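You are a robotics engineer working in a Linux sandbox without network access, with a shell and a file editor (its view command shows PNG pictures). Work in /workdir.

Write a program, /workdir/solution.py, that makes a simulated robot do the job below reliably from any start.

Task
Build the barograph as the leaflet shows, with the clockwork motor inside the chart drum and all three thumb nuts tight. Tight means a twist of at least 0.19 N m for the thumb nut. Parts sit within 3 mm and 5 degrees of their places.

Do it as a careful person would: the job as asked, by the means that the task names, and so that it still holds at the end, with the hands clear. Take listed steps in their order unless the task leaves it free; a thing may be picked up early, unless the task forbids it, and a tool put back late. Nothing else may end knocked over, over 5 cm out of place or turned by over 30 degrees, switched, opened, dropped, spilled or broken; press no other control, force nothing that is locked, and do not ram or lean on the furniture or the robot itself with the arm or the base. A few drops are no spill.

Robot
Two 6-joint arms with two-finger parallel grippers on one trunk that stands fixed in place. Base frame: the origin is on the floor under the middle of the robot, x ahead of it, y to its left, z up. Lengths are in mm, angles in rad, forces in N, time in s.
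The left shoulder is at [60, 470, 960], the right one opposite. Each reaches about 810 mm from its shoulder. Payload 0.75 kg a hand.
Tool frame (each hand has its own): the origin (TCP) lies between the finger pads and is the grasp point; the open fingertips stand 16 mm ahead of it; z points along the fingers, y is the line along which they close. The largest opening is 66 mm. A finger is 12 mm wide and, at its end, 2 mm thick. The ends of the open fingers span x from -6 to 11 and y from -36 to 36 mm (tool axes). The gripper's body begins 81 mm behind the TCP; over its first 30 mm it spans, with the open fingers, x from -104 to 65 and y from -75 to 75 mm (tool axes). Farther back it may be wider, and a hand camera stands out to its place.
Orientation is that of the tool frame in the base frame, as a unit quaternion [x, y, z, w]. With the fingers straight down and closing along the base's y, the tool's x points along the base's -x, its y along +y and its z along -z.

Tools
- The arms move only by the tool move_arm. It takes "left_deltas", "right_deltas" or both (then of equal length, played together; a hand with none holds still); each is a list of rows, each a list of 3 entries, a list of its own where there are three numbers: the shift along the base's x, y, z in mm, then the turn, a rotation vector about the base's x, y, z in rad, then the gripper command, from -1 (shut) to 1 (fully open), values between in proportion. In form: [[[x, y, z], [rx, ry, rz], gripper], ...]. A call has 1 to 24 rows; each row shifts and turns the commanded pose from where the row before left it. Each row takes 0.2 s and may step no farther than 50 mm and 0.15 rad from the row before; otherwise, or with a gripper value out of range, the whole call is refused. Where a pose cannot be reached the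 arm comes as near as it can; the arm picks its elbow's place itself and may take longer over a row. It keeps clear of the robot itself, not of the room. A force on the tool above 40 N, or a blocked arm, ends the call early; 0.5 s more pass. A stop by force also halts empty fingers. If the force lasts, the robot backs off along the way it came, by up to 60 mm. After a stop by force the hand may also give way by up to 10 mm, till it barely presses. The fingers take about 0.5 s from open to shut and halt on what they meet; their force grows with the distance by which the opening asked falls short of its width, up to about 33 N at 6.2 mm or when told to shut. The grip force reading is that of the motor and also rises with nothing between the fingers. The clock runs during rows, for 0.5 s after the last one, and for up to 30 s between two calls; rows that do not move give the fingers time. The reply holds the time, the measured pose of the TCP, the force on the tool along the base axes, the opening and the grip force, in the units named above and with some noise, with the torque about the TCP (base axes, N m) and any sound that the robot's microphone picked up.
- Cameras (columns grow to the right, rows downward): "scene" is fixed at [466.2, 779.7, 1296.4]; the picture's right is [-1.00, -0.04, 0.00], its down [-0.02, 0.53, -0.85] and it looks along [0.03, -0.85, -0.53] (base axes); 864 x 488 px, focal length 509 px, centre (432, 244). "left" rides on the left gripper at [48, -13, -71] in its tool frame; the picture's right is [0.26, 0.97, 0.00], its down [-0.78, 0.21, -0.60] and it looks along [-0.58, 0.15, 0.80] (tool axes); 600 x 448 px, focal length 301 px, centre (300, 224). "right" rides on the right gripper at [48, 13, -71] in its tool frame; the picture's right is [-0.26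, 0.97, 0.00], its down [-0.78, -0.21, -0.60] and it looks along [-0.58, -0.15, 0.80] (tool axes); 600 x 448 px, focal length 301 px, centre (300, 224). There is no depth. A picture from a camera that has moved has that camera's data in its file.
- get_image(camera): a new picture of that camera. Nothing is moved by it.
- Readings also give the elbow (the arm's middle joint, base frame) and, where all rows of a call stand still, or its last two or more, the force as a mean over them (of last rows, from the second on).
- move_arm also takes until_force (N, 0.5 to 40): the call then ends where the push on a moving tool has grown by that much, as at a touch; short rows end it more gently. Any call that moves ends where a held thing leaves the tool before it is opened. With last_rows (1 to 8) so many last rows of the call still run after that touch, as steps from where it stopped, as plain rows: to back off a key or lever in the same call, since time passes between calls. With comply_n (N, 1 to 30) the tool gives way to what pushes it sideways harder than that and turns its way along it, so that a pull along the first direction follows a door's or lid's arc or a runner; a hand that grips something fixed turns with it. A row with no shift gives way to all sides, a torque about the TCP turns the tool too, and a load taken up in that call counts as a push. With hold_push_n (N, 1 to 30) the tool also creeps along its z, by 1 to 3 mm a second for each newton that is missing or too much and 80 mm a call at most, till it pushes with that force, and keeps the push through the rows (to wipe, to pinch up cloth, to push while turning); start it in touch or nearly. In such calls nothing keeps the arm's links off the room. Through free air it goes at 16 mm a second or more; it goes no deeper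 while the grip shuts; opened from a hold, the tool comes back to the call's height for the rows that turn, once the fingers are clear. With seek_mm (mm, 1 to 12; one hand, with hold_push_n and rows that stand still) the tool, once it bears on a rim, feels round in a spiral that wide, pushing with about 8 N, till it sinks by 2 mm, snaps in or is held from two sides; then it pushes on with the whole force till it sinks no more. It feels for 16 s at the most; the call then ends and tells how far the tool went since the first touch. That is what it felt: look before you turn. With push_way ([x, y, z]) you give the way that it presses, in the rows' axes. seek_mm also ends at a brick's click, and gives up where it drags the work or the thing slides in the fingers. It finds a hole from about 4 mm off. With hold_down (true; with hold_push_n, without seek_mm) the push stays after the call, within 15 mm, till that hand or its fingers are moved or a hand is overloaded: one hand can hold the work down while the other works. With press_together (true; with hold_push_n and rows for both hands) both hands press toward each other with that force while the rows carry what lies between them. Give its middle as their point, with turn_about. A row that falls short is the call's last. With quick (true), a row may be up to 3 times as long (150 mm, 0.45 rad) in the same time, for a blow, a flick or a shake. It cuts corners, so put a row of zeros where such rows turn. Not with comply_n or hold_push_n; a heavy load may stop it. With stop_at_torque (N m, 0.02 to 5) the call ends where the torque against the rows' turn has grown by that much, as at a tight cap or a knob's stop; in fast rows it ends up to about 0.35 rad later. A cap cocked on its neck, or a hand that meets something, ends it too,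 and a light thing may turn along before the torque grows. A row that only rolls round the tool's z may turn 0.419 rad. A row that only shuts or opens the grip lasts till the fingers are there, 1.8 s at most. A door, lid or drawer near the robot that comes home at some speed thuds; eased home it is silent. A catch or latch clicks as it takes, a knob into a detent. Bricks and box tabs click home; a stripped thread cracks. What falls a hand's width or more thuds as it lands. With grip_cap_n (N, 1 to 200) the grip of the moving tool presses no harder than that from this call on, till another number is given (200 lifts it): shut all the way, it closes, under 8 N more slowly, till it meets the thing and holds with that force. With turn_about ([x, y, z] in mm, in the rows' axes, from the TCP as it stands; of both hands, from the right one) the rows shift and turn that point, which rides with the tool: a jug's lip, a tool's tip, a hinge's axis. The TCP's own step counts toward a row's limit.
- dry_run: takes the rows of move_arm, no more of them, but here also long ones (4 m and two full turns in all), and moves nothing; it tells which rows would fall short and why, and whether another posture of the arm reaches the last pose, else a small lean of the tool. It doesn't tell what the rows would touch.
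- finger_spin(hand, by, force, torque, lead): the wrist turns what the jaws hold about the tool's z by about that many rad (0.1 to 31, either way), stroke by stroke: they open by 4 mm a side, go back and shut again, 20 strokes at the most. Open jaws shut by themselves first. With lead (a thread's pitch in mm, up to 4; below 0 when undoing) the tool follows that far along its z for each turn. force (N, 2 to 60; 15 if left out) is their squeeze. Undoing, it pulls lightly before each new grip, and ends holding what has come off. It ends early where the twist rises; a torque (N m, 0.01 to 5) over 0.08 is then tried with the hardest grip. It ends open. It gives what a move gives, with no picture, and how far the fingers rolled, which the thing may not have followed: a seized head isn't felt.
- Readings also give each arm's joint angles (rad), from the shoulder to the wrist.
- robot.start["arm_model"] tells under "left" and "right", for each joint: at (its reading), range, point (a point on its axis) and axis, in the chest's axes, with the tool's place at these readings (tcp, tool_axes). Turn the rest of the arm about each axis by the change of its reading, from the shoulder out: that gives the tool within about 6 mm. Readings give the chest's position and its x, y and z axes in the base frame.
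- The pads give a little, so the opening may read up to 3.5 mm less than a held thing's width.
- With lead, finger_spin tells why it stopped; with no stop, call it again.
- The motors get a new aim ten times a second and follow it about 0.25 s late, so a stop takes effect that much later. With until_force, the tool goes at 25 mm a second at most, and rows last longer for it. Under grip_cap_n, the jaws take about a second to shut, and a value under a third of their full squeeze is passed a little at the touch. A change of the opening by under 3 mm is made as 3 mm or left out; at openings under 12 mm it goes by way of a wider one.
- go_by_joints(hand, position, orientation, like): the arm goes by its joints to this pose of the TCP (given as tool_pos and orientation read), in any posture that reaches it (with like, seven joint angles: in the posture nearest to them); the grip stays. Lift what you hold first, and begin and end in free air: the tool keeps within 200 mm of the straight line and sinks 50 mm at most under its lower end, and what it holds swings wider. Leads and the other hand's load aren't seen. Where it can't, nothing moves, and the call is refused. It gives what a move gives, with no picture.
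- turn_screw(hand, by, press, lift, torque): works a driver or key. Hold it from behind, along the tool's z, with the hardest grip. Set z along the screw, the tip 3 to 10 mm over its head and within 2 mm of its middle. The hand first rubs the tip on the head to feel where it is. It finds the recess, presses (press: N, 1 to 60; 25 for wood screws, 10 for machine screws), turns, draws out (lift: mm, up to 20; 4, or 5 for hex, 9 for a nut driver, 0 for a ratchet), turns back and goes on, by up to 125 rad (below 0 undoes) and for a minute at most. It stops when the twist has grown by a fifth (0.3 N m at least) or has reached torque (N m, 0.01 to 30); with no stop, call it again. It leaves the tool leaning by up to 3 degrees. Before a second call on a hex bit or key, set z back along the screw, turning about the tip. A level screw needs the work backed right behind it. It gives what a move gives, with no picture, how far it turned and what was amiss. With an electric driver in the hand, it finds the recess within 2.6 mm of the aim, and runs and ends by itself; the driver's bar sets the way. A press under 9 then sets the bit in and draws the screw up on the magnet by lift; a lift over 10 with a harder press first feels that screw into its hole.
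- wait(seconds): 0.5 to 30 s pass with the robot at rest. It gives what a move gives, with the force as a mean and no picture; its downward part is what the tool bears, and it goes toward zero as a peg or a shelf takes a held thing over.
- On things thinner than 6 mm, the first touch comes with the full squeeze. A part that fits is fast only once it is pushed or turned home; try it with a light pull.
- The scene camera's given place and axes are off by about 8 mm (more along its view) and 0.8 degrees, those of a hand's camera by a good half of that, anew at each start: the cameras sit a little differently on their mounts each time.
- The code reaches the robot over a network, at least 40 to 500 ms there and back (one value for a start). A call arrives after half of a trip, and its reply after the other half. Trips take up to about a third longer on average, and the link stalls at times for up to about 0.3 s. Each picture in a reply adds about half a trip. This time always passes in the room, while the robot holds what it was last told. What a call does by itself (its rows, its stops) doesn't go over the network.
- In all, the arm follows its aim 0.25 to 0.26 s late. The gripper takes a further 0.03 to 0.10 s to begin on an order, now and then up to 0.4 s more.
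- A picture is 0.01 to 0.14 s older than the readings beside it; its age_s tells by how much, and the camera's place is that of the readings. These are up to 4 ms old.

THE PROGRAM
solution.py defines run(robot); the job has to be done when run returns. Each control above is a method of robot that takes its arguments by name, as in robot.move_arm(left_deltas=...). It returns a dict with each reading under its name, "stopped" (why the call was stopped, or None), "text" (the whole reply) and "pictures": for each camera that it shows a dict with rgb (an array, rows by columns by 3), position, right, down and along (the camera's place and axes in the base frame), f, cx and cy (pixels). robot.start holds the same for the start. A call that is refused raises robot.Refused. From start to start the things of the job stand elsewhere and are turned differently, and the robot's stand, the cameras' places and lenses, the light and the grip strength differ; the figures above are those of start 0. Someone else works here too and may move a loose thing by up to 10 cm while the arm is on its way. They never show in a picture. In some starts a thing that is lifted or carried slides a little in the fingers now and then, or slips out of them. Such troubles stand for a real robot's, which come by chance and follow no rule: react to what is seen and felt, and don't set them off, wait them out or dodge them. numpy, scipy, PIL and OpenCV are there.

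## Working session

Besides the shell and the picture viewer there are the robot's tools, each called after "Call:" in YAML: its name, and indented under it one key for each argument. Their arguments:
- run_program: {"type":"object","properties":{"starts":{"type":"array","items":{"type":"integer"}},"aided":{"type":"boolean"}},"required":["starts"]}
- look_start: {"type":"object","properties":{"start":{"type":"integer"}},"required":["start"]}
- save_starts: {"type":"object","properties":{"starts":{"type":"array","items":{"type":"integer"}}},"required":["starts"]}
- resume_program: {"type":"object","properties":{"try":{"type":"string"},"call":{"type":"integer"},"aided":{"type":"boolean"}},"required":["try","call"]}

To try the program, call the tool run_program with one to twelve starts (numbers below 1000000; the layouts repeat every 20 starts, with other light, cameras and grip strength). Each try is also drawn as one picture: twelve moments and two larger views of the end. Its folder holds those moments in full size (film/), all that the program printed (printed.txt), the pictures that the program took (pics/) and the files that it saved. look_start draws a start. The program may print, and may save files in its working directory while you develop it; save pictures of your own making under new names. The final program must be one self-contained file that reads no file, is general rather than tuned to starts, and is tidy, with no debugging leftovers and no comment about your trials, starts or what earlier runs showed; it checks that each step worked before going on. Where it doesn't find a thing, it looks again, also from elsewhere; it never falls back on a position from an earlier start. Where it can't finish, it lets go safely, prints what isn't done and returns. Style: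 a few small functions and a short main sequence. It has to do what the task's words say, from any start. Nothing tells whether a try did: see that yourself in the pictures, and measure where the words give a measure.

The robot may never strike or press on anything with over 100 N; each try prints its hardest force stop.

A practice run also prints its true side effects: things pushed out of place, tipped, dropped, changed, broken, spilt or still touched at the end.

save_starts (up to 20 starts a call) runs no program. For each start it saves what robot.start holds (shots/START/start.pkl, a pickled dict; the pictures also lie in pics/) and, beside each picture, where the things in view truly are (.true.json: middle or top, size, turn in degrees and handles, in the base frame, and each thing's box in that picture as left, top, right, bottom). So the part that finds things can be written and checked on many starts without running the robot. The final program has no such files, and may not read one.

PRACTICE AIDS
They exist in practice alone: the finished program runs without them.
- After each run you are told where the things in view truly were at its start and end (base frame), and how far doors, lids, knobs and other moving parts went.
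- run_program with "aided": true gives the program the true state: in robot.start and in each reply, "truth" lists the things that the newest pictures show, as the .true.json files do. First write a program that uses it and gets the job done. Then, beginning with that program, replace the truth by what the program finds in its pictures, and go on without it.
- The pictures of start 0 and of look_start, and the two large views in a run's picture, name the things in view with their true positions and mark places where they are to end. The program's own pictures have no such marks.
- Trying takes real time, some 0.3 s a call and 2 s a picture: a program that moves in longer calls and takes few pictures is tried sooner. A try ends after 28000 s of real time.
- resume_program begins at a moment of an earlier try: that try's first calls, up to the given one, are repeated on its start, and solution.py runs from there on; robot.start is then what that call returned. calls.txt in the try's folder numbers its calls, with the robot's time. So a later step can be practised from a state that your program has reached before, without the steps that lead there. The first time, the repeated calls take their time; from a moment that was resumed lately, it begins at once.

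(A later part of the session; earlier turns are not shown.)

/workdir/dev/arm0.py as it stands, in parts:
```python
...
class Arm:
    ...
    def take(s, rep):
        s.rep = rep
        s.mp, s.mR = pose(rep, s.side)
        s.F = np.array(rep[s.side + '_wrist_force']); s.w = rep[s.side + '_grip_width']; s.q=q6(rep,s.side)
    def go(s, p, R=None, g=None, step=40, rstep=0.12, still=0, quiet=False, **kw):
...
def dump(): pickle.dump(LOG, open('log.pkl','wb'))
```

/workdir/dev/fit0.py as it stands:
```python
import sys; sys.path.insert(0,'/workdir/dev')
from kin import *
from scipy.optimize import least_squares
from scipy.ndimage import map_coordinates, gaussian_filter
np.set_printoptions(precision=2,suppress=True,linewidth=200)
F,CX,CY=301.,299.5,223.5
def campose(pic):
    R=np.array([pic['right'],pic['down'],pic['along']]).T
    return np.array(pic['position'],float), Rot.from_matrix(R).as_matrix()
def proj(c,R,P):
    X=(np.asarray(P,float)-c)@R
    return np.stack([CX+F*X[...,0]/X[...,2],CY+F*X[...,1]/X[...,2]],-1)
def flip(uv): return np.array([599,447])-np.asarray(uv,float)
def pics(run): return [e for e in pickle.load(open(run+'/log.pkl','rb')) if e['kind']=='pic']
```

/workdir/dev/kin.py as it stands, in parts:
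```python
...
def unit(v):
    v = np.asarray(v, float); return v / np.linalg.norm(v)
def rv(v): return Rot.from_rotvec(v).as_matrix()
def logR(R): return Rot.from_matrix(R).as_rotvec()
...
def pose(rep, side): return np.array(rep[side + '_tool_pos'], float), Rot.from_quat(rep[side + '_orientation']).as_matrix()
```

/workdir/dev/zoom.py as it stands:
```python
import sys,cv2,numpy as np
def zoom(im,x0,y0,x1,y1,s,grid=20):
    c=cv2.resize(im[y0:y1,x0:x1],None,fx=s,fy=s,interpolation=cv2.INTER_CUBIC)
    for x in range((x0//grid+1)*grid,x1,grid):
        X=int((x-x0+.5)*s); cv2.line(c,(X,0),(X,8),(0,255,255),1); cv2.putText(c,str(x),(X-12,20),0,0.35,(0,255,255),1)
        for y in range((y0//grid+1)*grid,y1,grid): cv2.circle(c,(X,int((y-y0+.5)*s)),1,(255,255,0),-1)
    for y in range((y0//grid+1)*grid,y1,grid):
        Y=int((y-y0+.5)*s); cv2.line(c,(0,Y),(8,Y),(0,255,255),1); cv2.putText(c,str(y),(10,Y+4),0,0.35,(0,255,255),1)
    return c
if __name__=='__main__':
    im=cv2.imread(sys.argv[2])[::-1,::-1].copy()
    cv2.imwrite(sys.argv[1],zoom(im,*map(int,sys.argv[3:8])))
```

```bash
cd /workdir; cat > dev/eng0.py <<'E'
from fit0 import *
import time
Z=np.array([0,0,1.])
def line(a,b,step=6):
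    a,b=np.array(a,float),np.array(b,float); n=max(2,int(np.linalg.norm(b-a)/step))
    t=(np.arange(n)[:,None]+.5)/n
    return np.hstack([a+t*(b-a),np.tile(unit(b-a),(n,1))])
def linen(a,b,n):
    a,b=np.array(a,float),np.array(b,float); t=(np.arange(n)[:,None]+.5)/n
    return np.hstack([a+t*(b-a),np.tile(unit(b-a),(n,1))])
def ring(x,y,z,r,eye,part=0,n=24):
    a=np.arctan2(eye[1]-y,eye[0]-x)+((np.arange(n)+.5)/n-.5)*(2*np.pi if part==0 else np.pi*.9)+(np.pi if part<0 else 0)
    return np.c_[x+r*np.cos(a),y+r*np.sin(a),z+0*a,-np.sin(a),np.cos(a),0*a]
def sides(x,y,z0,z1,r,eye,n=10):
    a=np.arctan2(eye[1]-y,eye[0]-x); b=np.arccos(min(1,r/np.hypot(eye[0]-x,eye[1]-y)))
    return np.vstack([linen([x+r*np.cos(c),y+r*np.sin(c),z0],[x+r*np.cos(c),y+r*np.sin(c),z1],n) for c in (a-b,a+b)])
class View:
    def __init__(s,rgb,mask=None):
        s.rgb=rgb; im=cv2.GaussianBlur(np.log(rgb.astype('f4')+20),(0,0),.9)
        m=im.mean(2,keepdims=True); im=m+2.0*(im-m)
        s.gx=cv2.Sobel(im,-1,1,0,scale=1/8); s.gy=cv2.Sobel(im,-1,0,1,scale=1/8)
        s.mask=np.ones(rgb.shape[:2],'f4') if mask is None else mask.astype('f4')
        E=np.array([np.linalg.norm(s.gx*np.cos(a)+s.gy*np.sin(a),axis=2) for a in np.arange(8)*np.pi/8])
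        E=np.maximum(E-1.5*np.roll(E,4,0),0); s.E=(E**2/(E**2+.06**2)*s.mask).astype('f4'); s.maps={}
    def level(s,k):
        if k not in s.maps:
            o=[]
            for e in s.E:
                b=cv2.GaussianBlur(e,(0,0),k)*np.sqrt(k); o.append((b-cv2.GaussianBlur(b,(0,0),3*k))*s.mask)
            s.maps[k]=np.array(o)
        return s.maps[k]
def project(S,R,t):
    """samples in object frame, pose(s) of the object in the camera frame"""
    X=S[:,:3]@np.swapaxes(R,-1,-2)+t[...,None,:]; T=S[:,3:6]@np.swapaxes(R,-1,-2)
    z=np.maximum(X[...,2:],5); uv=X[...,:2]/z; d=T[...,:2]-uv*T[...,2:]
    n=d[...,::-1]*[1,-1]; n/=np.linalg.norm(n,axis=-1,keepdims=True)+1e-9
    return uv*F+[CX,CY],n
def score(v,S,R,t,k):
    uv,n=project(S,R,t); b=np.rint(np.arctan2(n[...,1],n[...,0])*8/np.pi).astype(int)%8
    u=np.rint(uv).astype(int); ok=(u[...,0]>=0)&(u[...,0]<600)&(u[...,1]>=0)&(u[...,1]<448)
    return (v.level(k)[b,u[...,1].clip(0,447),u[...,0].clip(0,599)]*ok).sum(-1)
def moved(R,t,B,x):
    w=x@B; dR=Rot.from_rotvec(w[...,3:]).as_matrix()
    return dR@R,dR@t+w[...,:3]
def search(v,S,R,t,B,levels=(8,8,4,4,2,2,1),n=1500):
    rng=np.random.default_rng(0); X=rng.normal(size=(3*n,len(B)))
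    for k in levels:
        sc=score(v,S,*moved(R,t,B,X),k)-.3*(X**2).sum(1); best=X[np.argsort(-sc)[:40]]
        X=np.vstack([best,best[rng.integers(40,size=n)]+rng.multivariate_normal(np.zeros(len(B)),np.cov(best.T)*.4+1e-5*np.eye(len(B)),n)*rng.uniform(.2,1,(n,1))])
    return best[0]
def measure(v,uv,n,r):
    o=np.arange(-r,r+.01,.5); tg=n[:,::-1]*[1,-1]; g=0
    for a in(-1.5,0,1.5):
        p=(uv[:,None]+o[None,:,None]*n[:,None]+a*tg[:,None]).astype('f4')
        gx,gy=[cv2.remap(m,p[...,0],p[...,1],cv2.INTER_LINEAR) for m in(v.gx,v.gy)]
        g=g+(gx*n[:,None,:1]+gy*n[:,None,1:])/3
    g=np.linalg.norm(g,axis=2)*cv2.remap(v.mask,p[...,0],p[...,1],cv2.INTER_NEAREST)
    a,b,c=g[:,:-2],g[:,1:-1],g[:,2:]
    s=b**2/(b**2+.05**2)*((b>a)&(b>=c)&(a>0)&(c>0)); off=o[1:-1]+.25*(a-c)/np.minimum(a-2*b+c,-1e-6)
    i=np.argmax(s*np.exp(-.5*(o[1:-1]/(.7*r))**2),1); k=np.arange(len(uv))
    return np.where(s[k,i]>0,off[k,i],0),s[k,i]
def refine(v,model,R,t,B,x,rs=(4,3,2,2,2)):
    for r in rs:
        Rc,tc=moved(R,t,B,x); S=model(-Rc.T@tc); uv,n=project(S,Rc,tc); off,w=measure(v,uv,n,r)
        J=((project(S,*moved(R,t,B,x+1e-3*np.eye(len(B))))[0]-uv)*n).sum(-1).T/1e-3; dx=0*x
        for _ in range(6):
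            W=w/(1+((off-J@dx)/(.3*r))**2)**2; H=J.T@(J*W[:,None])+np.eye(len(B)); dx=np.linalg.solve(H,J.T@(W*off)-x)
        x=x+dx
    return x,W,H,(uv+off[:,None]*n,n)
G=dict(pw=152,pd=70,zp=768,uA=-35,vA=20,zA=884,zB=851,uD=-105,vD=4,rD=36,hD=2,zD=818,rd=4,uw=131,vw=48,zw=778,rw=17,rwi=13,up=108,vp=-48,rp=9,zq=798,rr=3,sw=144,sd=62,rs=3,rc=11,ww=160,wd=78,zb=741)
def plinth(eye,g=G):
    # frame: base axes, origin on the floor under the plinth's middle
    pw,pd,zp=g['pw'],g['pd'],g['zp']; o=[]
    for s in(-1,1): o+=[linen([s*pd,-pw,zp],[s*pd,pw,zp],40),linen([-pd,s*pw,zp],[pd,s*pw,zp],20)]
    for k,z0,z in((0,zp+3,g['zA']-16),(1,zp+10,g['zB']-16),(2,zp+3,g['zA']-16)):
        y=-g['uA']-60*k; o+=[sides(g['vA'],y,z0,z,g['rr'],eye,14),ring(g['vA'],y,z+16,2,eye,-1,n=3)]
    o+=[ring(g['vD'],-g['uD'],zp+g['hD'],g['rD'],eye,n=30),sides(g['vD'],-g['uD'],zp+4,g['zD']-3,g['rd'],eye,7)]
    o+=[ring(g['vw'],-g['uw'],g['zw'],g['rw'],eye,-1,10),ring(g['vw'],-g['uw'],g['zw'],g['rwi'],eye,n=16),ring(g['vw'],-g['uw'],zp,g['rw'],eye,1,10)]
    o+=[sides(g['vp'],-g['up'],zp+2,g['zq']-2,g['rp'],eye,5),ring(g['vp'],-g['up'],zp,g['rp'],eye,1,6)]
    o+=[ring(a*g['sd'],b*g['sw'],zp+.5,g['rs'],eye,n=6) for a,b in((-1,-1),(-1,1),(1,1))]
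    return np.vstack(o)
def draw(v,S,R,t,W=None,s=1):
    im=cv2.resize(v.rgb[...,::-1],None,fx=s,fy=s,interpolation=cv2.INTER_CUBIC); uv,n=project(S,R,t)
    for i,p in enumerate(uv):
        if np.abs(p).max()<2000: cv2.circle(im,tuple(np.rint(((p+.5)*s-.5)*8).astype(int).tolist()),8,(0,255,0) if W is None or W[i]>.3 else (0,0,255),-1,cv2.LINE_AA,3)
    return im[::-1,::-1].copy()
def finger_mask(P,cam):
    A=np.array([cv2.GaussianBlur(e['pic']['rgb'],(0,0),1) for e in P if e['cam']==cam and e['rep'][cam+'_grip_width']>60]).astype('f4')
    m=(np.median(A[...,0],0)<75)&(np.percentile(A[...,0],90,axis=0)<100)
    m=cv2.morphologyEx(m.astype('u1'),cv2.MORPH_OPEN,np.ones((5,5)))
    return 1-cv2.dilate(m,np.ones((9,9)))
def twist(axis,point):  # rotation about an axis through a point
    return np.r_[np.cross(point,axis),axis]
def mont(ims,cols,out='/tmp/m.png'):
    ims=list(ims); h=max(i.shape[0] for i in ims); w=max(i.shape[1] for i in ims)
    ims=[np.pad(i,((0,h-i.shape[0]),(0,w-i.shape[1]),(0,0))) for i in ims]
    while len(ims)%cols: ims.append(ims[0]*0)
    cv2.imwrite(out,np.vstack([np.hstack(ims[i:i+cols]) for i in range(0,len(ims),cols)]))
E
cat > dev/t.py <<'E'
from eng0 import *
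out=[];res=[]
for run in ['005_start0','005_start12','005_start3']:
    P=pics('runs/'+run); M={c:finger_mask(P,c) for c in('left','right')}
    for i,e in enumerate(P):
        t0=time.time(); v=View(e['pic']['rgb'],M[e['cam']]); c,Rc=campose(e['pic']); p,Rt=pose(e['rep'],e['cam'])
        R,t=Rc.T,Rc.T@([592,-50,0]-c); w=Rc.T@(p-Rt[:,2]*100-c)
        B=np.array([np.r_[6*a,0,0,0] for a in np.eye(3)]+[twist(a*.05,w) for a in np.eye(3)])
        x=search(v,plinth(-R.T@t),R,t,B); x,W,H,m=refine(v,plinth,R,t,B*2,x/2); R2,t2=moved(R,t,B*2,x)
        res.append(dict(run=run,i=i,R=R2,t=t2,W=W.sum()))
        print(run,i,e['tag'],int(W.sum()),np.degrees(logR(R2.T@Rc.T)).round(1),(-R2.T@t2+[592,-50,0]-c).round(1),'%.1f'%(time.time()-t0)) if i%8==0 else 0
        if run=='005_start0' and i in(0,14,16,20,35,36,37,40,55): out.append(draw(v,plinth(-R2.T@t2),R2,t2,W))
mont(out,3); pickle.dump(res,open('/tmp/res.pkl','wb'))
E
python3 dev/t.py
```

```text
005_start0 0 base 145 [ 4.   4.4 -6.3] [ 1.  -7.3  6.9] 0.9
005_start0 8 hy3-1 86 [ 2.7  3.5 -6.1] [ 3.3 -3.4  4.8] 1.0
005_start0 16 rnd 139 [ 3.   5.3 -5.1] [ 3.  -2.8 11.2] 0.9
005_start0 24 rnd 142 [ 3.4  3.7 -6. ] [-4.1  1.4  7.9] 0.9
005_start0 32 rnd 140 [ 2.9  4.8 -6.4] [ 0.6 -4.6  7.6] 0.9
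005_start0 40 base 96 [-3.   0.7  2.7] [-13.6   8.2   9.1] 0.9
005_start0 48 hy3-1 94 [-3.1  0.6  2.5] [-12.7   9.3   7.8] 0.9
005_start0 56 rnd 75 [-3.5  0.8  3.2] [-7.1 12.2  2.3] 0.9
005_start0 64 rnd 89 [-2.3  1.4  3.5] [-12.    4.   10.3] 0.9
005_start0 72 rnd 87 [-2.5  1.8  2.5] [-5.3  4.2  6.4] 1.0
005_start12 0 base 94 [ 0.5  1.6 -2.3] [-8.8 -5.   6.2] 1.0
005_start12 8 hy3-1 127 [ 1.2  1.5 -2.3] [-10.7  -8.    4.4] 0.9
005_start12 16 rnd 157 [ 1.2  0.5 -1.6] [-17.8  -4.7   5.1] 0.9
005_start12 24 rnd 95 [ 0.5  1.3 -0.6] [-0.6 -9.4  8.7] 0.9
005_start12 32 rnd 85 [ 0.2  0.7 -1.6] [-11.5  -5.4   0.3] 1.0
005_start12 40 base 102 [-3.2  1.6  0.6] [-5.8  7.3 -0.1] 0.9
005_start12 48 hy3-1 98 [-2.8  1.   0.9] [-7.3  5.2 -2.3] 0.9
005_start12 56 rnd 87 [-2.6  1.1  0.5] [ 1.5  7.9 -3.4] 0.9
005_start12 64 rnd 97 [-2.7  1.8  0.4] [-5.7  8.2  0.5] 0.9
005_start12 72 rnd 99 [-2.5  2.3  0.3] [-6.9  3.4  3.5] 1.0
005_start3 0 base 139 [ 1.2  0.7 -1. ] [-9.9 -1.3  3. ] 1.0
005_start3 8 hy3-1 142 [ 1.5  0.8 -0.7] [-9.5 -3.6  3.6] 0.9
005_start3 16 rnd 156 [ 1.1  1.5 -1. ] [-8.   2.2 10.7] 0.9
005_start3 24 rnd 88 [0.4 0.9 0.5] [-0.5 -6.5  6.9] 1.0
005_start3 32 rnd 94 [ 0.6  0.6 -0.8] [-12.5   1.6   5.7] 0.9
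005_start3 40 base 112 [-0.1 -2.3 -2.5] [-4.8 -4.6  2.5] 0.9
005_start3 48 hy3-1 109 [-0.  -2.4 -2.5] [-4.9 -5.6  0.9] 1.0
005_start3 56 rnd 109 [-0.1 -2.2 -3.7] [-6.1 -6.8 -0.9] 0.9
005_start3 64 rnd 116 [-0.2 -2.1 -3.3] [-7.  -3.9  4. ] 0.9
005_start3 72 rnd 100 [-1.5 -3.  -4.1] [-4.5  3.2  1.4] 0.9
```

View /tmp/m.png

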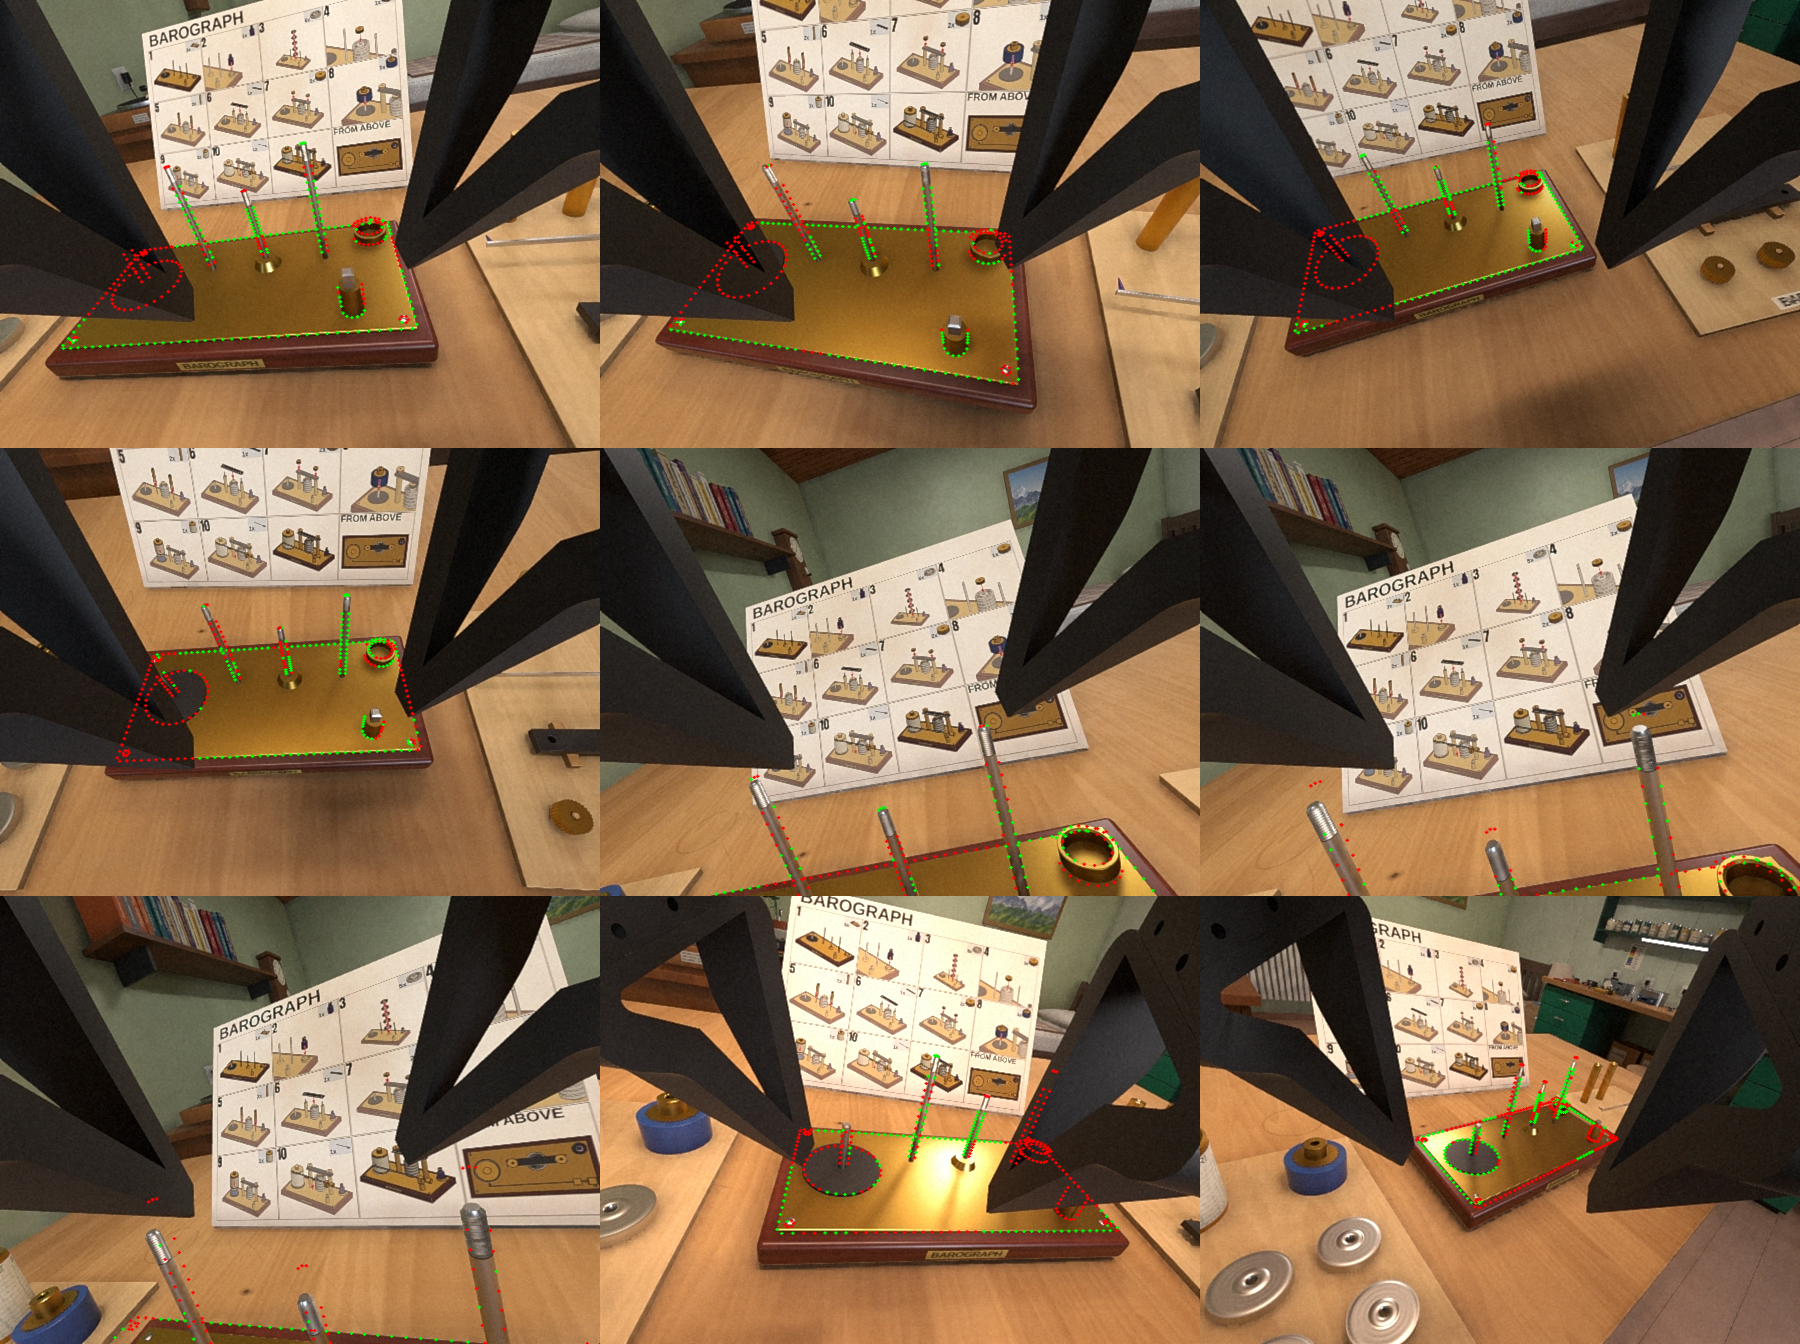

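```bash
cd /workdir; cat > dev/tracks.py <<'E'
from eng0 import *
def make(run,poses):
    P=pics('runs/'+run); M={c:finger_mask(P,c) for c in('left','right')}
    sift=cv2.SIFT_create(900,contrastThreshold=.02,enable_precise_upscale=True); Fe=[]
    for e in P:
        k,d=sift.detectAndCompute(cv2.cvtColor(e['pic']['rgb'],cv2.COLOR_RGB2GRAY),M[e['cam']].astype('u1'))
        d=np.sqrt(d/d.sum(1,keepdims=True)); Fe.append((np.array([x.pt for x in k]),d))
    rays=[np.c_[(f[0]-[CX,CY])/F,np.ones(len(f[0]))]@R for f,(R,t) in zip(Fe,poses)]; C=[-R.T@t for R,t in poses]
    ed=[]
    for i in range(len(P)):
        for j in range(i):
            S=Fe[i][1]@Fe[j][1].T; a=S.argmax(1); k=np.arange(len(a)); s1=S[k,a].copy(); mut=S.argmax(0)[a]==k; S[k,a]=0
            ok=mut&((1-s1)<.45*(1-S.max(1))); n=np.cross(rays[i],C[j]-C[i]); n/=np.linalg.norm(n,axis=1,keepdims=True)
            if np.linalg.norm(C[j]-C[i])>40: ok&=np.abs((n*rays[j][a]).sum(1))<.04
            ed+=[(-s1[x],(i,x),(j,a[x])) for x in k[ok]]
    ed.sort(); T={}
    for _,a,b in ed:
        ta=T.setdefault(a,{a[0]:a[1]}); tb=T.setdefault(b,{b[0]:b[1]})
        if ta is tb or set(ta)&set(tb): continue
        ta.update(tb)
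        for kv in tb.items(): T[kv]=ta
    X=[];O=[]
    for tr in {id(t):t for t in T.values()}.values():
        if len(tr)<5: continue
        r=np.array([unit(rays[i][k]) for i,k in tr.items()]); c=np.array([C[i] for i in tr]); A=np.eye(3)-r[:,:,None]*r[:,None]
        if np.linalg.eigvalsh(A.mean(0))[0]<.004: continue
        x=np.linalg.solve(A.sum(0),(A@c[...,None]).sum(0))[:,0]
        err=np.linalg.norm((A@(x-c)[...,None])[...,0],axis=1)/np.linalg.norm(x-c,axis=1)
        if np.median(err)>.02 or ((x-c)*r).sum(1).min()<50 or (x[0]<720 and x[2]>752): continue
        O+=[(i,len(X),*Fe[i][0][k]) for i,k in tr.items()]; X.append(x)
    print(run,len(X),len(O)); return np.array(X),np.array(O)
if __name__=='__main__':
    res=pickle.load(open('/tmp/res.pkl','rb')); out={}
    for run in ['005_start0','005_start12','005_start3']:
        poses=[(r['R'],r['t']) for r in res if r['run']==run]; out[run]=(poses,*make(run,poses))
    pickle.dump(out,open('/tmp/tracks.pkl','wb'))
E
time python3 dev/tracks.py
cat > dev/ba.py <<'E'
from eng0 import *
import eng0, scipy.sparse as sp, scipy.sparse.linalg as spl
def pj(R,t,X,K):
    Y=np.einsum('...ij,...j->...i',R,X)+t; u=Y[...,:2]/Y[...,2:]
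    return u*(1+K[3]*(u**2).sum(-1,keepdims=True))*K[0]+K[1:3]
def ba(Rs,ts,X,O,cam,E,g,K,keys,iters=6,freeK=True,sig=.5):
    nc,nx,ng=len(Rs),len(X),len(keys); oK=6*nc; oG=oK+8; oX=oG+ng; N=oX+3*nx
    ci,xi=O[:,0].astype(int),O[:,1].astype(int)
    for it in range(iters):
        rows=[];rs=[]
        def pjk(R,t,X,K,c): return np.where((c==0)[:,None],pj(R,t,X,K[0]),pj(R,t,X,K[1]))
        def jac(R,t,X,c):
            u=pjk(R,t,X,K,c); Jc=[];Jk=[];Jx=[]
            for a in np.eye(3): Jc.append((pjk(R,t+1e-3*a,X,K,c)-u)/1e-3); Jx.append((pjk(R,t,X+1e-3*a,K,c)-u)/1e-3)
            for a in np.eye(3): d=rv(a*1e-6); Jc.append((pjk(d@R,t@d.T,X,K,c)-u)/1e-6)
            for a in np.eye(4): Jk.append((pjk(R,t,X,K+1e-5*a,c)-u)/1e-5)
            return u,np.stack(Jc,-1),np.stack(Jk,-1),np.stack(Jx,-1)
        def add(J,cols,r,w):
            rows.append(sp.csr_matrix(((J*w[:,None]).ravel(),(np.repeat(np.arange(len(r)),J.shape[1]),cols.ravel())),shape=(len(r),N))); rs.append(r*w)
        u,Jc,Jk,Jx=jac(Rs[ci],ts[ci],X[xi],cam[ci]); r=O[:,2:]-u; e=np.linalg.norm(r,axis=1); s=max(sig,1.5*np.median(e)); w=1/np.sqrt(1+(e/s)**2)
        cols=np.c_[6*ci[:,None]+np.arange(6),oK+4*cam[ci][:,None]+np.arange(4),oX+3*xi[:,None]+np.arange(3)]
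        for a in(0,1): add(np.c_[Jc[:,a],Jk[:,a],Jx[:,a]],cols,r[:,a],w)
        ee=[]
        for i,(m,n,w0) in E.items():
            eye=-Rs[i].T@ts[i]; S=plinth(eye,g)[:,:3]; k=len(S)
            u,Jc,Jk,Jx=jac(np.tile(Rs[i],(k,1,1)),np.tile(ts[i],(k,1)),S,np.full(k,cam[i]))
            Jg=np.stack([np.einsum('nij,nj->ni',Jx,(plinth(eye,{**g,key:g[key]+.01})[:,:3]-S)/.01) for key in keys],-1)
            J=np.einsum('ni,nij->nj',n,np.concatenate([Jc,Jk,Jg],-1)); r=((m-u)*n).sum(1); ok=w0>.2
            add(J[ok],np.tile(np.r_[6*i+np.arange(6),oK+4*cam[i]+np.arange(4),oG+np.arange(ng)],(ok.sum(),1)),r[ok],.5*np.sqrt(w0[ok])/np.sqrt(1+(r[ok]/.7)**2)); ee.append(np.abs(r[ok]))
        J=sp.vstack(rows).tocsr(); r=np.concatenate(rs); D=np.full(N,1e-6); D[oG:oX]=.3; D[oK:oG]=1e-3 if freeK else 1e12
        dx=spl.spsolve((J.T@J+sp.diags(D)).tocsc(),J.T@r,permc_spec='MMD_AT_PLUS_A')
        d=dx[:oK].reshape(-1,6); dR=Rot.from_rotvec(d[:,3:]).as_matrix(); Rs=dR@Rs; ts=np.einsum('nij,nj->ni',dR,ts)+d[:,:3]
        K=K+dx[oK:oG].reshape(2,4); X=X+dx[oX:].reshape(-1,3); g={**g,**{k:g[k]+float(v) for k,v in zip(keys,dx[oG:oX])}}
    print('  med feat %.2f edge %.2f'%(np.median(e),np.median(np.concatenate(ee))),K.round(3).tolist())
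    return Rs,ts,X,g,K
if __name__=='__main__':
    D=pickle.load(open('/tmp/tracks.pkl','rb')); out={}
    keys=[k for k in G if k not in('ww','wd','zb','rc','pw','zp')]
    for run,(poses,X,O) in D.items():
        P=pics('runs/'+run); M={c:finger_mask(P,c) for c in('left','right')}; cam=np.array([e['cam']=='left' for e in P]).astype(int)
        Rs=np.array([p[0] for p in poses]); ts=np.array([p[1] for p in poses]); g=dict(G); K=np.array([[F,CX,CY,0]]*2)
        for rnd,r in enumerate([4,4,3,2,2]):
            E={}
            for i,e in enumerate(P):
                if rnd<2 and e['tag']=='ins': continue
                v=View(e['pic']['rgb'],M[e['cam']]); S=plinth(-Rs[i].T@ts[i],g); _,n=project(S,Rs[i],ts[i]); uv=pj(Rs[i],ts[i],S[:,:3],K[cam[i]]); off,w=measure(v,uv,n,r); E[i]=(uv+off[:,None]*n,n,w)
            Rs,ts,X,g,K=ba(Rs,ts,X,O,cam,E,g,K,keys,iters=4,freeK=rnd>0)
        print({k:round(v,1) for k,v in g.items()}); out[run]=(Rs,ts,X,g,K,O)
    pickle.dump(out,open('/tmp/ba.pkl','wb'))
E
time python3 dev/ba.py
```

```text
005_start0 52 475
005_start12 89 898
005_start3 67 690
  med feat 0.71 edge 0.43 [[301.0, 299.5, 223.5, -0.0], [301.0, 299.5, 223.5, 0.0]]
  med feat 0.52 edge 0.36 [[302.062, 300.636, 226.259, 0.006], [303.219, 294.996, 225.87, 0.016]]
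  med feat 0.42 edge 0.32 [[302.664, 301.264, 227.501, 0.007], [304.991, 295.177, 226.941, 0.009]]
  med feat 0.42 edge 0.29 [[302.591, 301.166, 228.018, 0.006], [306.069, 295.191, 228.358, 0.004]]
  med feat 0.42 edge 0.29 [[302.337, 301.068, 227.956, 0.006], [305.594, 295.334, 228.694, 0.002]]
{'pw': 152, 'pd': 68.3, 'zp': 768, 'uA': -34.9, 'vA': 20.9, 'zA': 885.3, 'zB': 853.0, 'uD': -106.5, 'vD': 3.2, 'rD': 36.5, 'hD': 2.7, 'zD': 818.1, 'rd': 3.9, 'uw': 131.5, 'vw': 47.0, 'zw': 776.4, 'rw': 16.9, 'rwi': 12.5, 'up': 107.6, 'vp': -46.8, 'rp': 8.4, 'zq': 798.0, 'rr': 2.9, 'sw': 143.6, 'sd': 60.5, 'rs': 2.2, 'rc': 11, 'ww': 160, 'wd': 78, 'zb': 741}
  med feat 0.70 edge 0.40 [[301.0, 299.5, 223.5, 0.0], [301.0, 299.5, 223.5, 0.0]]
  med feat 0.59 edge 0.35 [[303.909, 302.262, 227.94, 0.006], [302.149, 298.279, 226.5, 0.002]]
  med feat 0.59 edge 0.33 [[304.379, 301.662, 228.695, 0.004], [301.717, 297.905, 226.073, 0.001]]
  med feat 0.59 edge 0.31 [[304.144, 301.202, 229.274, 0.0], [301.62, 297.789, 226.001, 0.0]]
  med feat 0.58 edge 0.30 [[303.948, 301.059, 229.127, -0.001], [301.576, 297.693, 225.887, -0.0]]
{'pw': 152, 'pd': 69.5, 'zp': 768, 'uA': -34.7, 'vA': 19.5, 'zA': 885.7, 'zB': 853.0, 'uD': -106.3, 'vD': 2.3, 'rD': 37.0, 'hD': 2.4, 'zD': 818.0, 'rd': 3.8, 'uw': 131.3, 'vw': 45.8, 'zw': 777.0, 'rw': 16.0, 'rwi': 12.5, 'up': 107.7, 'vp': -47.9, 'rp': 8.4, 'zq': 798.1, 'rr': 2.9, 'sw': 143.6, 'sd': 60.4, 'rs': 3.1, 'rc': 11, 'ww': 160, 'wd': 78, 'zb': 741}
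  med feat 0.81 edge 0.37 [[301.0, 299.5, 223.5, 0.0], [301.0, 299.5, 223.5, -0.0]]
  med feat 0.63 edge 0.32 [[305.87, 301.204, 226.325, 0.003], [300.1, 297.977, 227.311, -0.003]]
  med feat 0.58 edge 0.31 [[306.104, 301.413, 226.446, 0.003], [299.887, 298.256, 227.563, -0.004]]
  med feat 0.56 edge 0.28 [[306.283, 301.393, 226.413, 0.002], [299.405, 298.336, 227.241, -0.004]]
  med feat 0.56 edge 0.28 [[306.257, 301.354, 226.194, 0.002], [299.277, 298.316, 227.038, -0.004]]
{'pw': 152, 'pd': 70.6, 'zp': 768, 'uA': -34.9, 'vA': 18.3, 'zA': 886.2, 'zB': 851.6, 'uD': -106.4, 'vD': 1.3, 'rD': 36.6, 'hD': 3.8, 'zD': 818.1, 'rd': 3.9, 'uw': 131.3, 'vw': 45.5, 'zw': 777.9, 'rw': 15.9, 'rwi': 12.5, 'up': 107.6, 'vp': -48.8, 'rp': 8.4, 'zq': 798.0, 'rr': 2.8, 'sw': 143.4, 'sd': 61.6, 'rs': 2.7, 'rc': 11, 'ww': 160, 'wd': 78, 'zb': 741}
real	0m22.480s
user	0m36.017s
sys	0m0.731s

real	2m23.063s
user	2m19.056s
sys	0m4.126s
```

```bash
cd /workdir; sed -i 's/x\[0\]<720/x[0]<130/' dev/tracks.py; time python3 dev/tracks.py; python3 - <<'E'
import re
s=open('/workdir/dev/ba.py').read()
s=s.replace("dx=spl.spsolve((J.T@J+sp.diags(D)).tocsc(),J.T@r,permc_spec='MMD_AT_PLUS_A')","""H=(J.T@J+sp.diags(D)).tocsr(); b=J.T@r; Hx=H[oX:,oX:].tobsr((3,3)); Hi=sp.bsr_matrix((np.linalg.inv(Hx.data),Hx.indices,Hx.indptr),shape=Hx.shape).tocsr(); Hc=H[:oX,oX:]; Y=Hc@Hi
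        dc=np.linalg.solve(H[:oX,:oX].toarray()-(Y@Hc.T).toarray(),b[:oX]-Y@b[oX:]); dx=np.r_[dc,Hi@(b[oX:]-Hc.T@dc)]""")
s=s.replace("    print('  med","    if sig>0: print('  med").replace("freeK=rnd>0)","freeK=rnd>0)").replace("iters=4","iters=5")
open('/workdir/dev/ba.py','w').write(s)
E
time python3 dev/ba.py | awk 'NR%6==5||NR%6==0'
```

```text
005_start0 1077 21358
005_start12 1146 21209
005_start3 1167 22079
  med feat 0.21 edge 0.28 [[302.142, 300.047, 224.302, 0.003], [301.895, 298.951, 224.64, 0.003]]
{'pw': 152, 'pd': 69.8, 'zp': 768, 'uA': -34.6, 'vA': 19.1, 'zA': 885.4, 'zB': 853.0, 'uD': -106.3, 'vD': 1.5, 'rD': 36.6, 'hD': 3.1, 'zD': 817.8, 'rd': 4.0, 'uw': 131.5, 'vw': 45.5, 'zw': 777.5, 'rw': 16.3, 'rwi': 12.4, 'up': 107.7, 'vp': -48.2, 'rp': 8.5, 'zq': 797.5, 'rr': 2.9, 'sw': 143.7, 'sd': 62.2, 'rs': 2.1, 'rc': 11, 'ww': 160, 'wd': 78, 'zb': 741}
  med feat 0.23 edge 0.32 [[301.991, 299.773, 223.722, 0.002], [301.687, 299.452, 223.92, 0.001]]
{'pw': 152, 'pd': 71.7, 'zp': 768, 'uA': -34.6, 'vA': 16.5, 'zA': 886.3, 'zB': 853.7, 'uD': -106.3, 'vD': -0.5, 'rD': 36.9, 'hD': 3.9, 'zD': 817.7, 'rd': 3.8, 'uw': 131.6, 'vw': 42.7, 'zw': 778.9, 'rw': 13.8, 'rwi': 12.7, 'up': 107.7, 'vp': -50.2, 'rp': 8.4, 'zq': 798.0, 'rr': 2.9, 'sw': 143.8, 'sd': 62.5, 'rs': 3.2, 'rc': 11, 'ww': 160, 'wd': 78, 'zb': 741}
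  med feat 0.21 edge 0.35 [[301.691, 299.831, 224.05, 0.0], [300.197, 299.306, 225.39, -0.0]]
{'pw': 152, 'pd': 71.5, 'zp': 768, 'uA': -35.1, 'vA': 16.8, 'zA': 886.6, 'zB': 851.8, 'uD': -106.4, 'vD': -0.0, 'rD': 36.6, 'hD': 4.4, 'zD': 817.7, 'rd': 3.9, 'uw': 131.5, 'vw': 43.1, 'zw': 779.2, 'rw': 13.5, 'rwi': 12.5, 'up': 107.4, 'vp': -49.9, 'rp': 8.3, 'zq': 797.7, 'rr': 2.8, 'sw': 143.5, 'sd': 62.7, 'rs': 2.7, 'rc': 11, 'ww': 160, 'wd': 78, 'zb': 741}
real	0m23.192s
user	0m37.318s
sys	0m0.750s

real	2m45.071s
user	2m43.058s
sys	0m2.220s
```

```bash
cd /workdir; cat > dev/t.py <<'E'
from ba import *
from zoom import zoom
Rs,ts,X,g,K,O=pickle.load(open('/tmp/ba.pkl','rb'))['005_start0']
P=pics('runs/005_start0'); cam=np.array([e['cam']=='left' for e in P]).astype(int)
def ortho(ids,o,a,b,na,nb,s):
    A,B=np.meshgrid(np.arange(na*s)/s,np.arange(nb*s)/s); Xw=o+A[...,None]*a+B[...,None]*b; st=[]
    for i in ids:
        uv=pj(Rs[i],ts[i],Xw,K[cam[i]]).astype('f4'); im=cv2.remap(P[i]['pic']['rgb'][...,::-1].astype('f4'),uv[...,0],uv[...,1],cv2.INTER_CUBIC,borderValue=(np.nan,)*3)
        m=cv2.remap(M[P[i]['cam']].astype('f4'),uv[...,0],uv[...,1],cv2.INTER_NEAREST); im[m<.5]=np.nan; st.append(im)
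    return np.nan_to_num(np.nanmedian(st,0)).clip(0,255).astype('u1')
import warnings; warnings.simplefilter('ignore')
M={c:finger_mask(P,c) for c in('left','right')}
ids=list(range(12,35))+list(range(52,75))
im=ortho(ids,np.array([90,170,768.]),np.array([0,-1,0]),np.array([-1,0,0]),340,180,4)
for u in range(-160,161,20):
    cv2.putText(im,str(u),((u+170)*4-10,12),0,.4,(0,255,255),1)
    for v in range(-80,81,20): cv2.circle(im,((u+170)*4,(90-v)*4),1,(255,255,0),-1); cv2.putText(im,str(v),(0,(90-v)*4),0,.4,(0,255,255),1)
im2=ortho(list(range(0,40)),np.array([g['vA'],60,895.]),np.array([0,-1,0]),np.array([0,0,-1]),170,135,4)
im3=ortho(list(range(0,35)),np.array([g['vp'],-90,820.]),np.array([0,-1,0]),np.array([0,0,-1]),40,66,8)
for z in range(770,895,10): cv2.putText(im2,'- %d'%z,(0,(895-z)*4+4),0,.4,(0,255,255),1)
for z in range(760,820,10): cv2.putText(im3,'- %d'%z,(0,(820-z)*8+4),0,.4,(0,255,255),1)
mont([im2,im3],2,'/tmp/m2.png'); mont([im,cv2.imread('/tmp/m2.png')],1)
E
python3 dev/t.py
```

```text
(no output)
```

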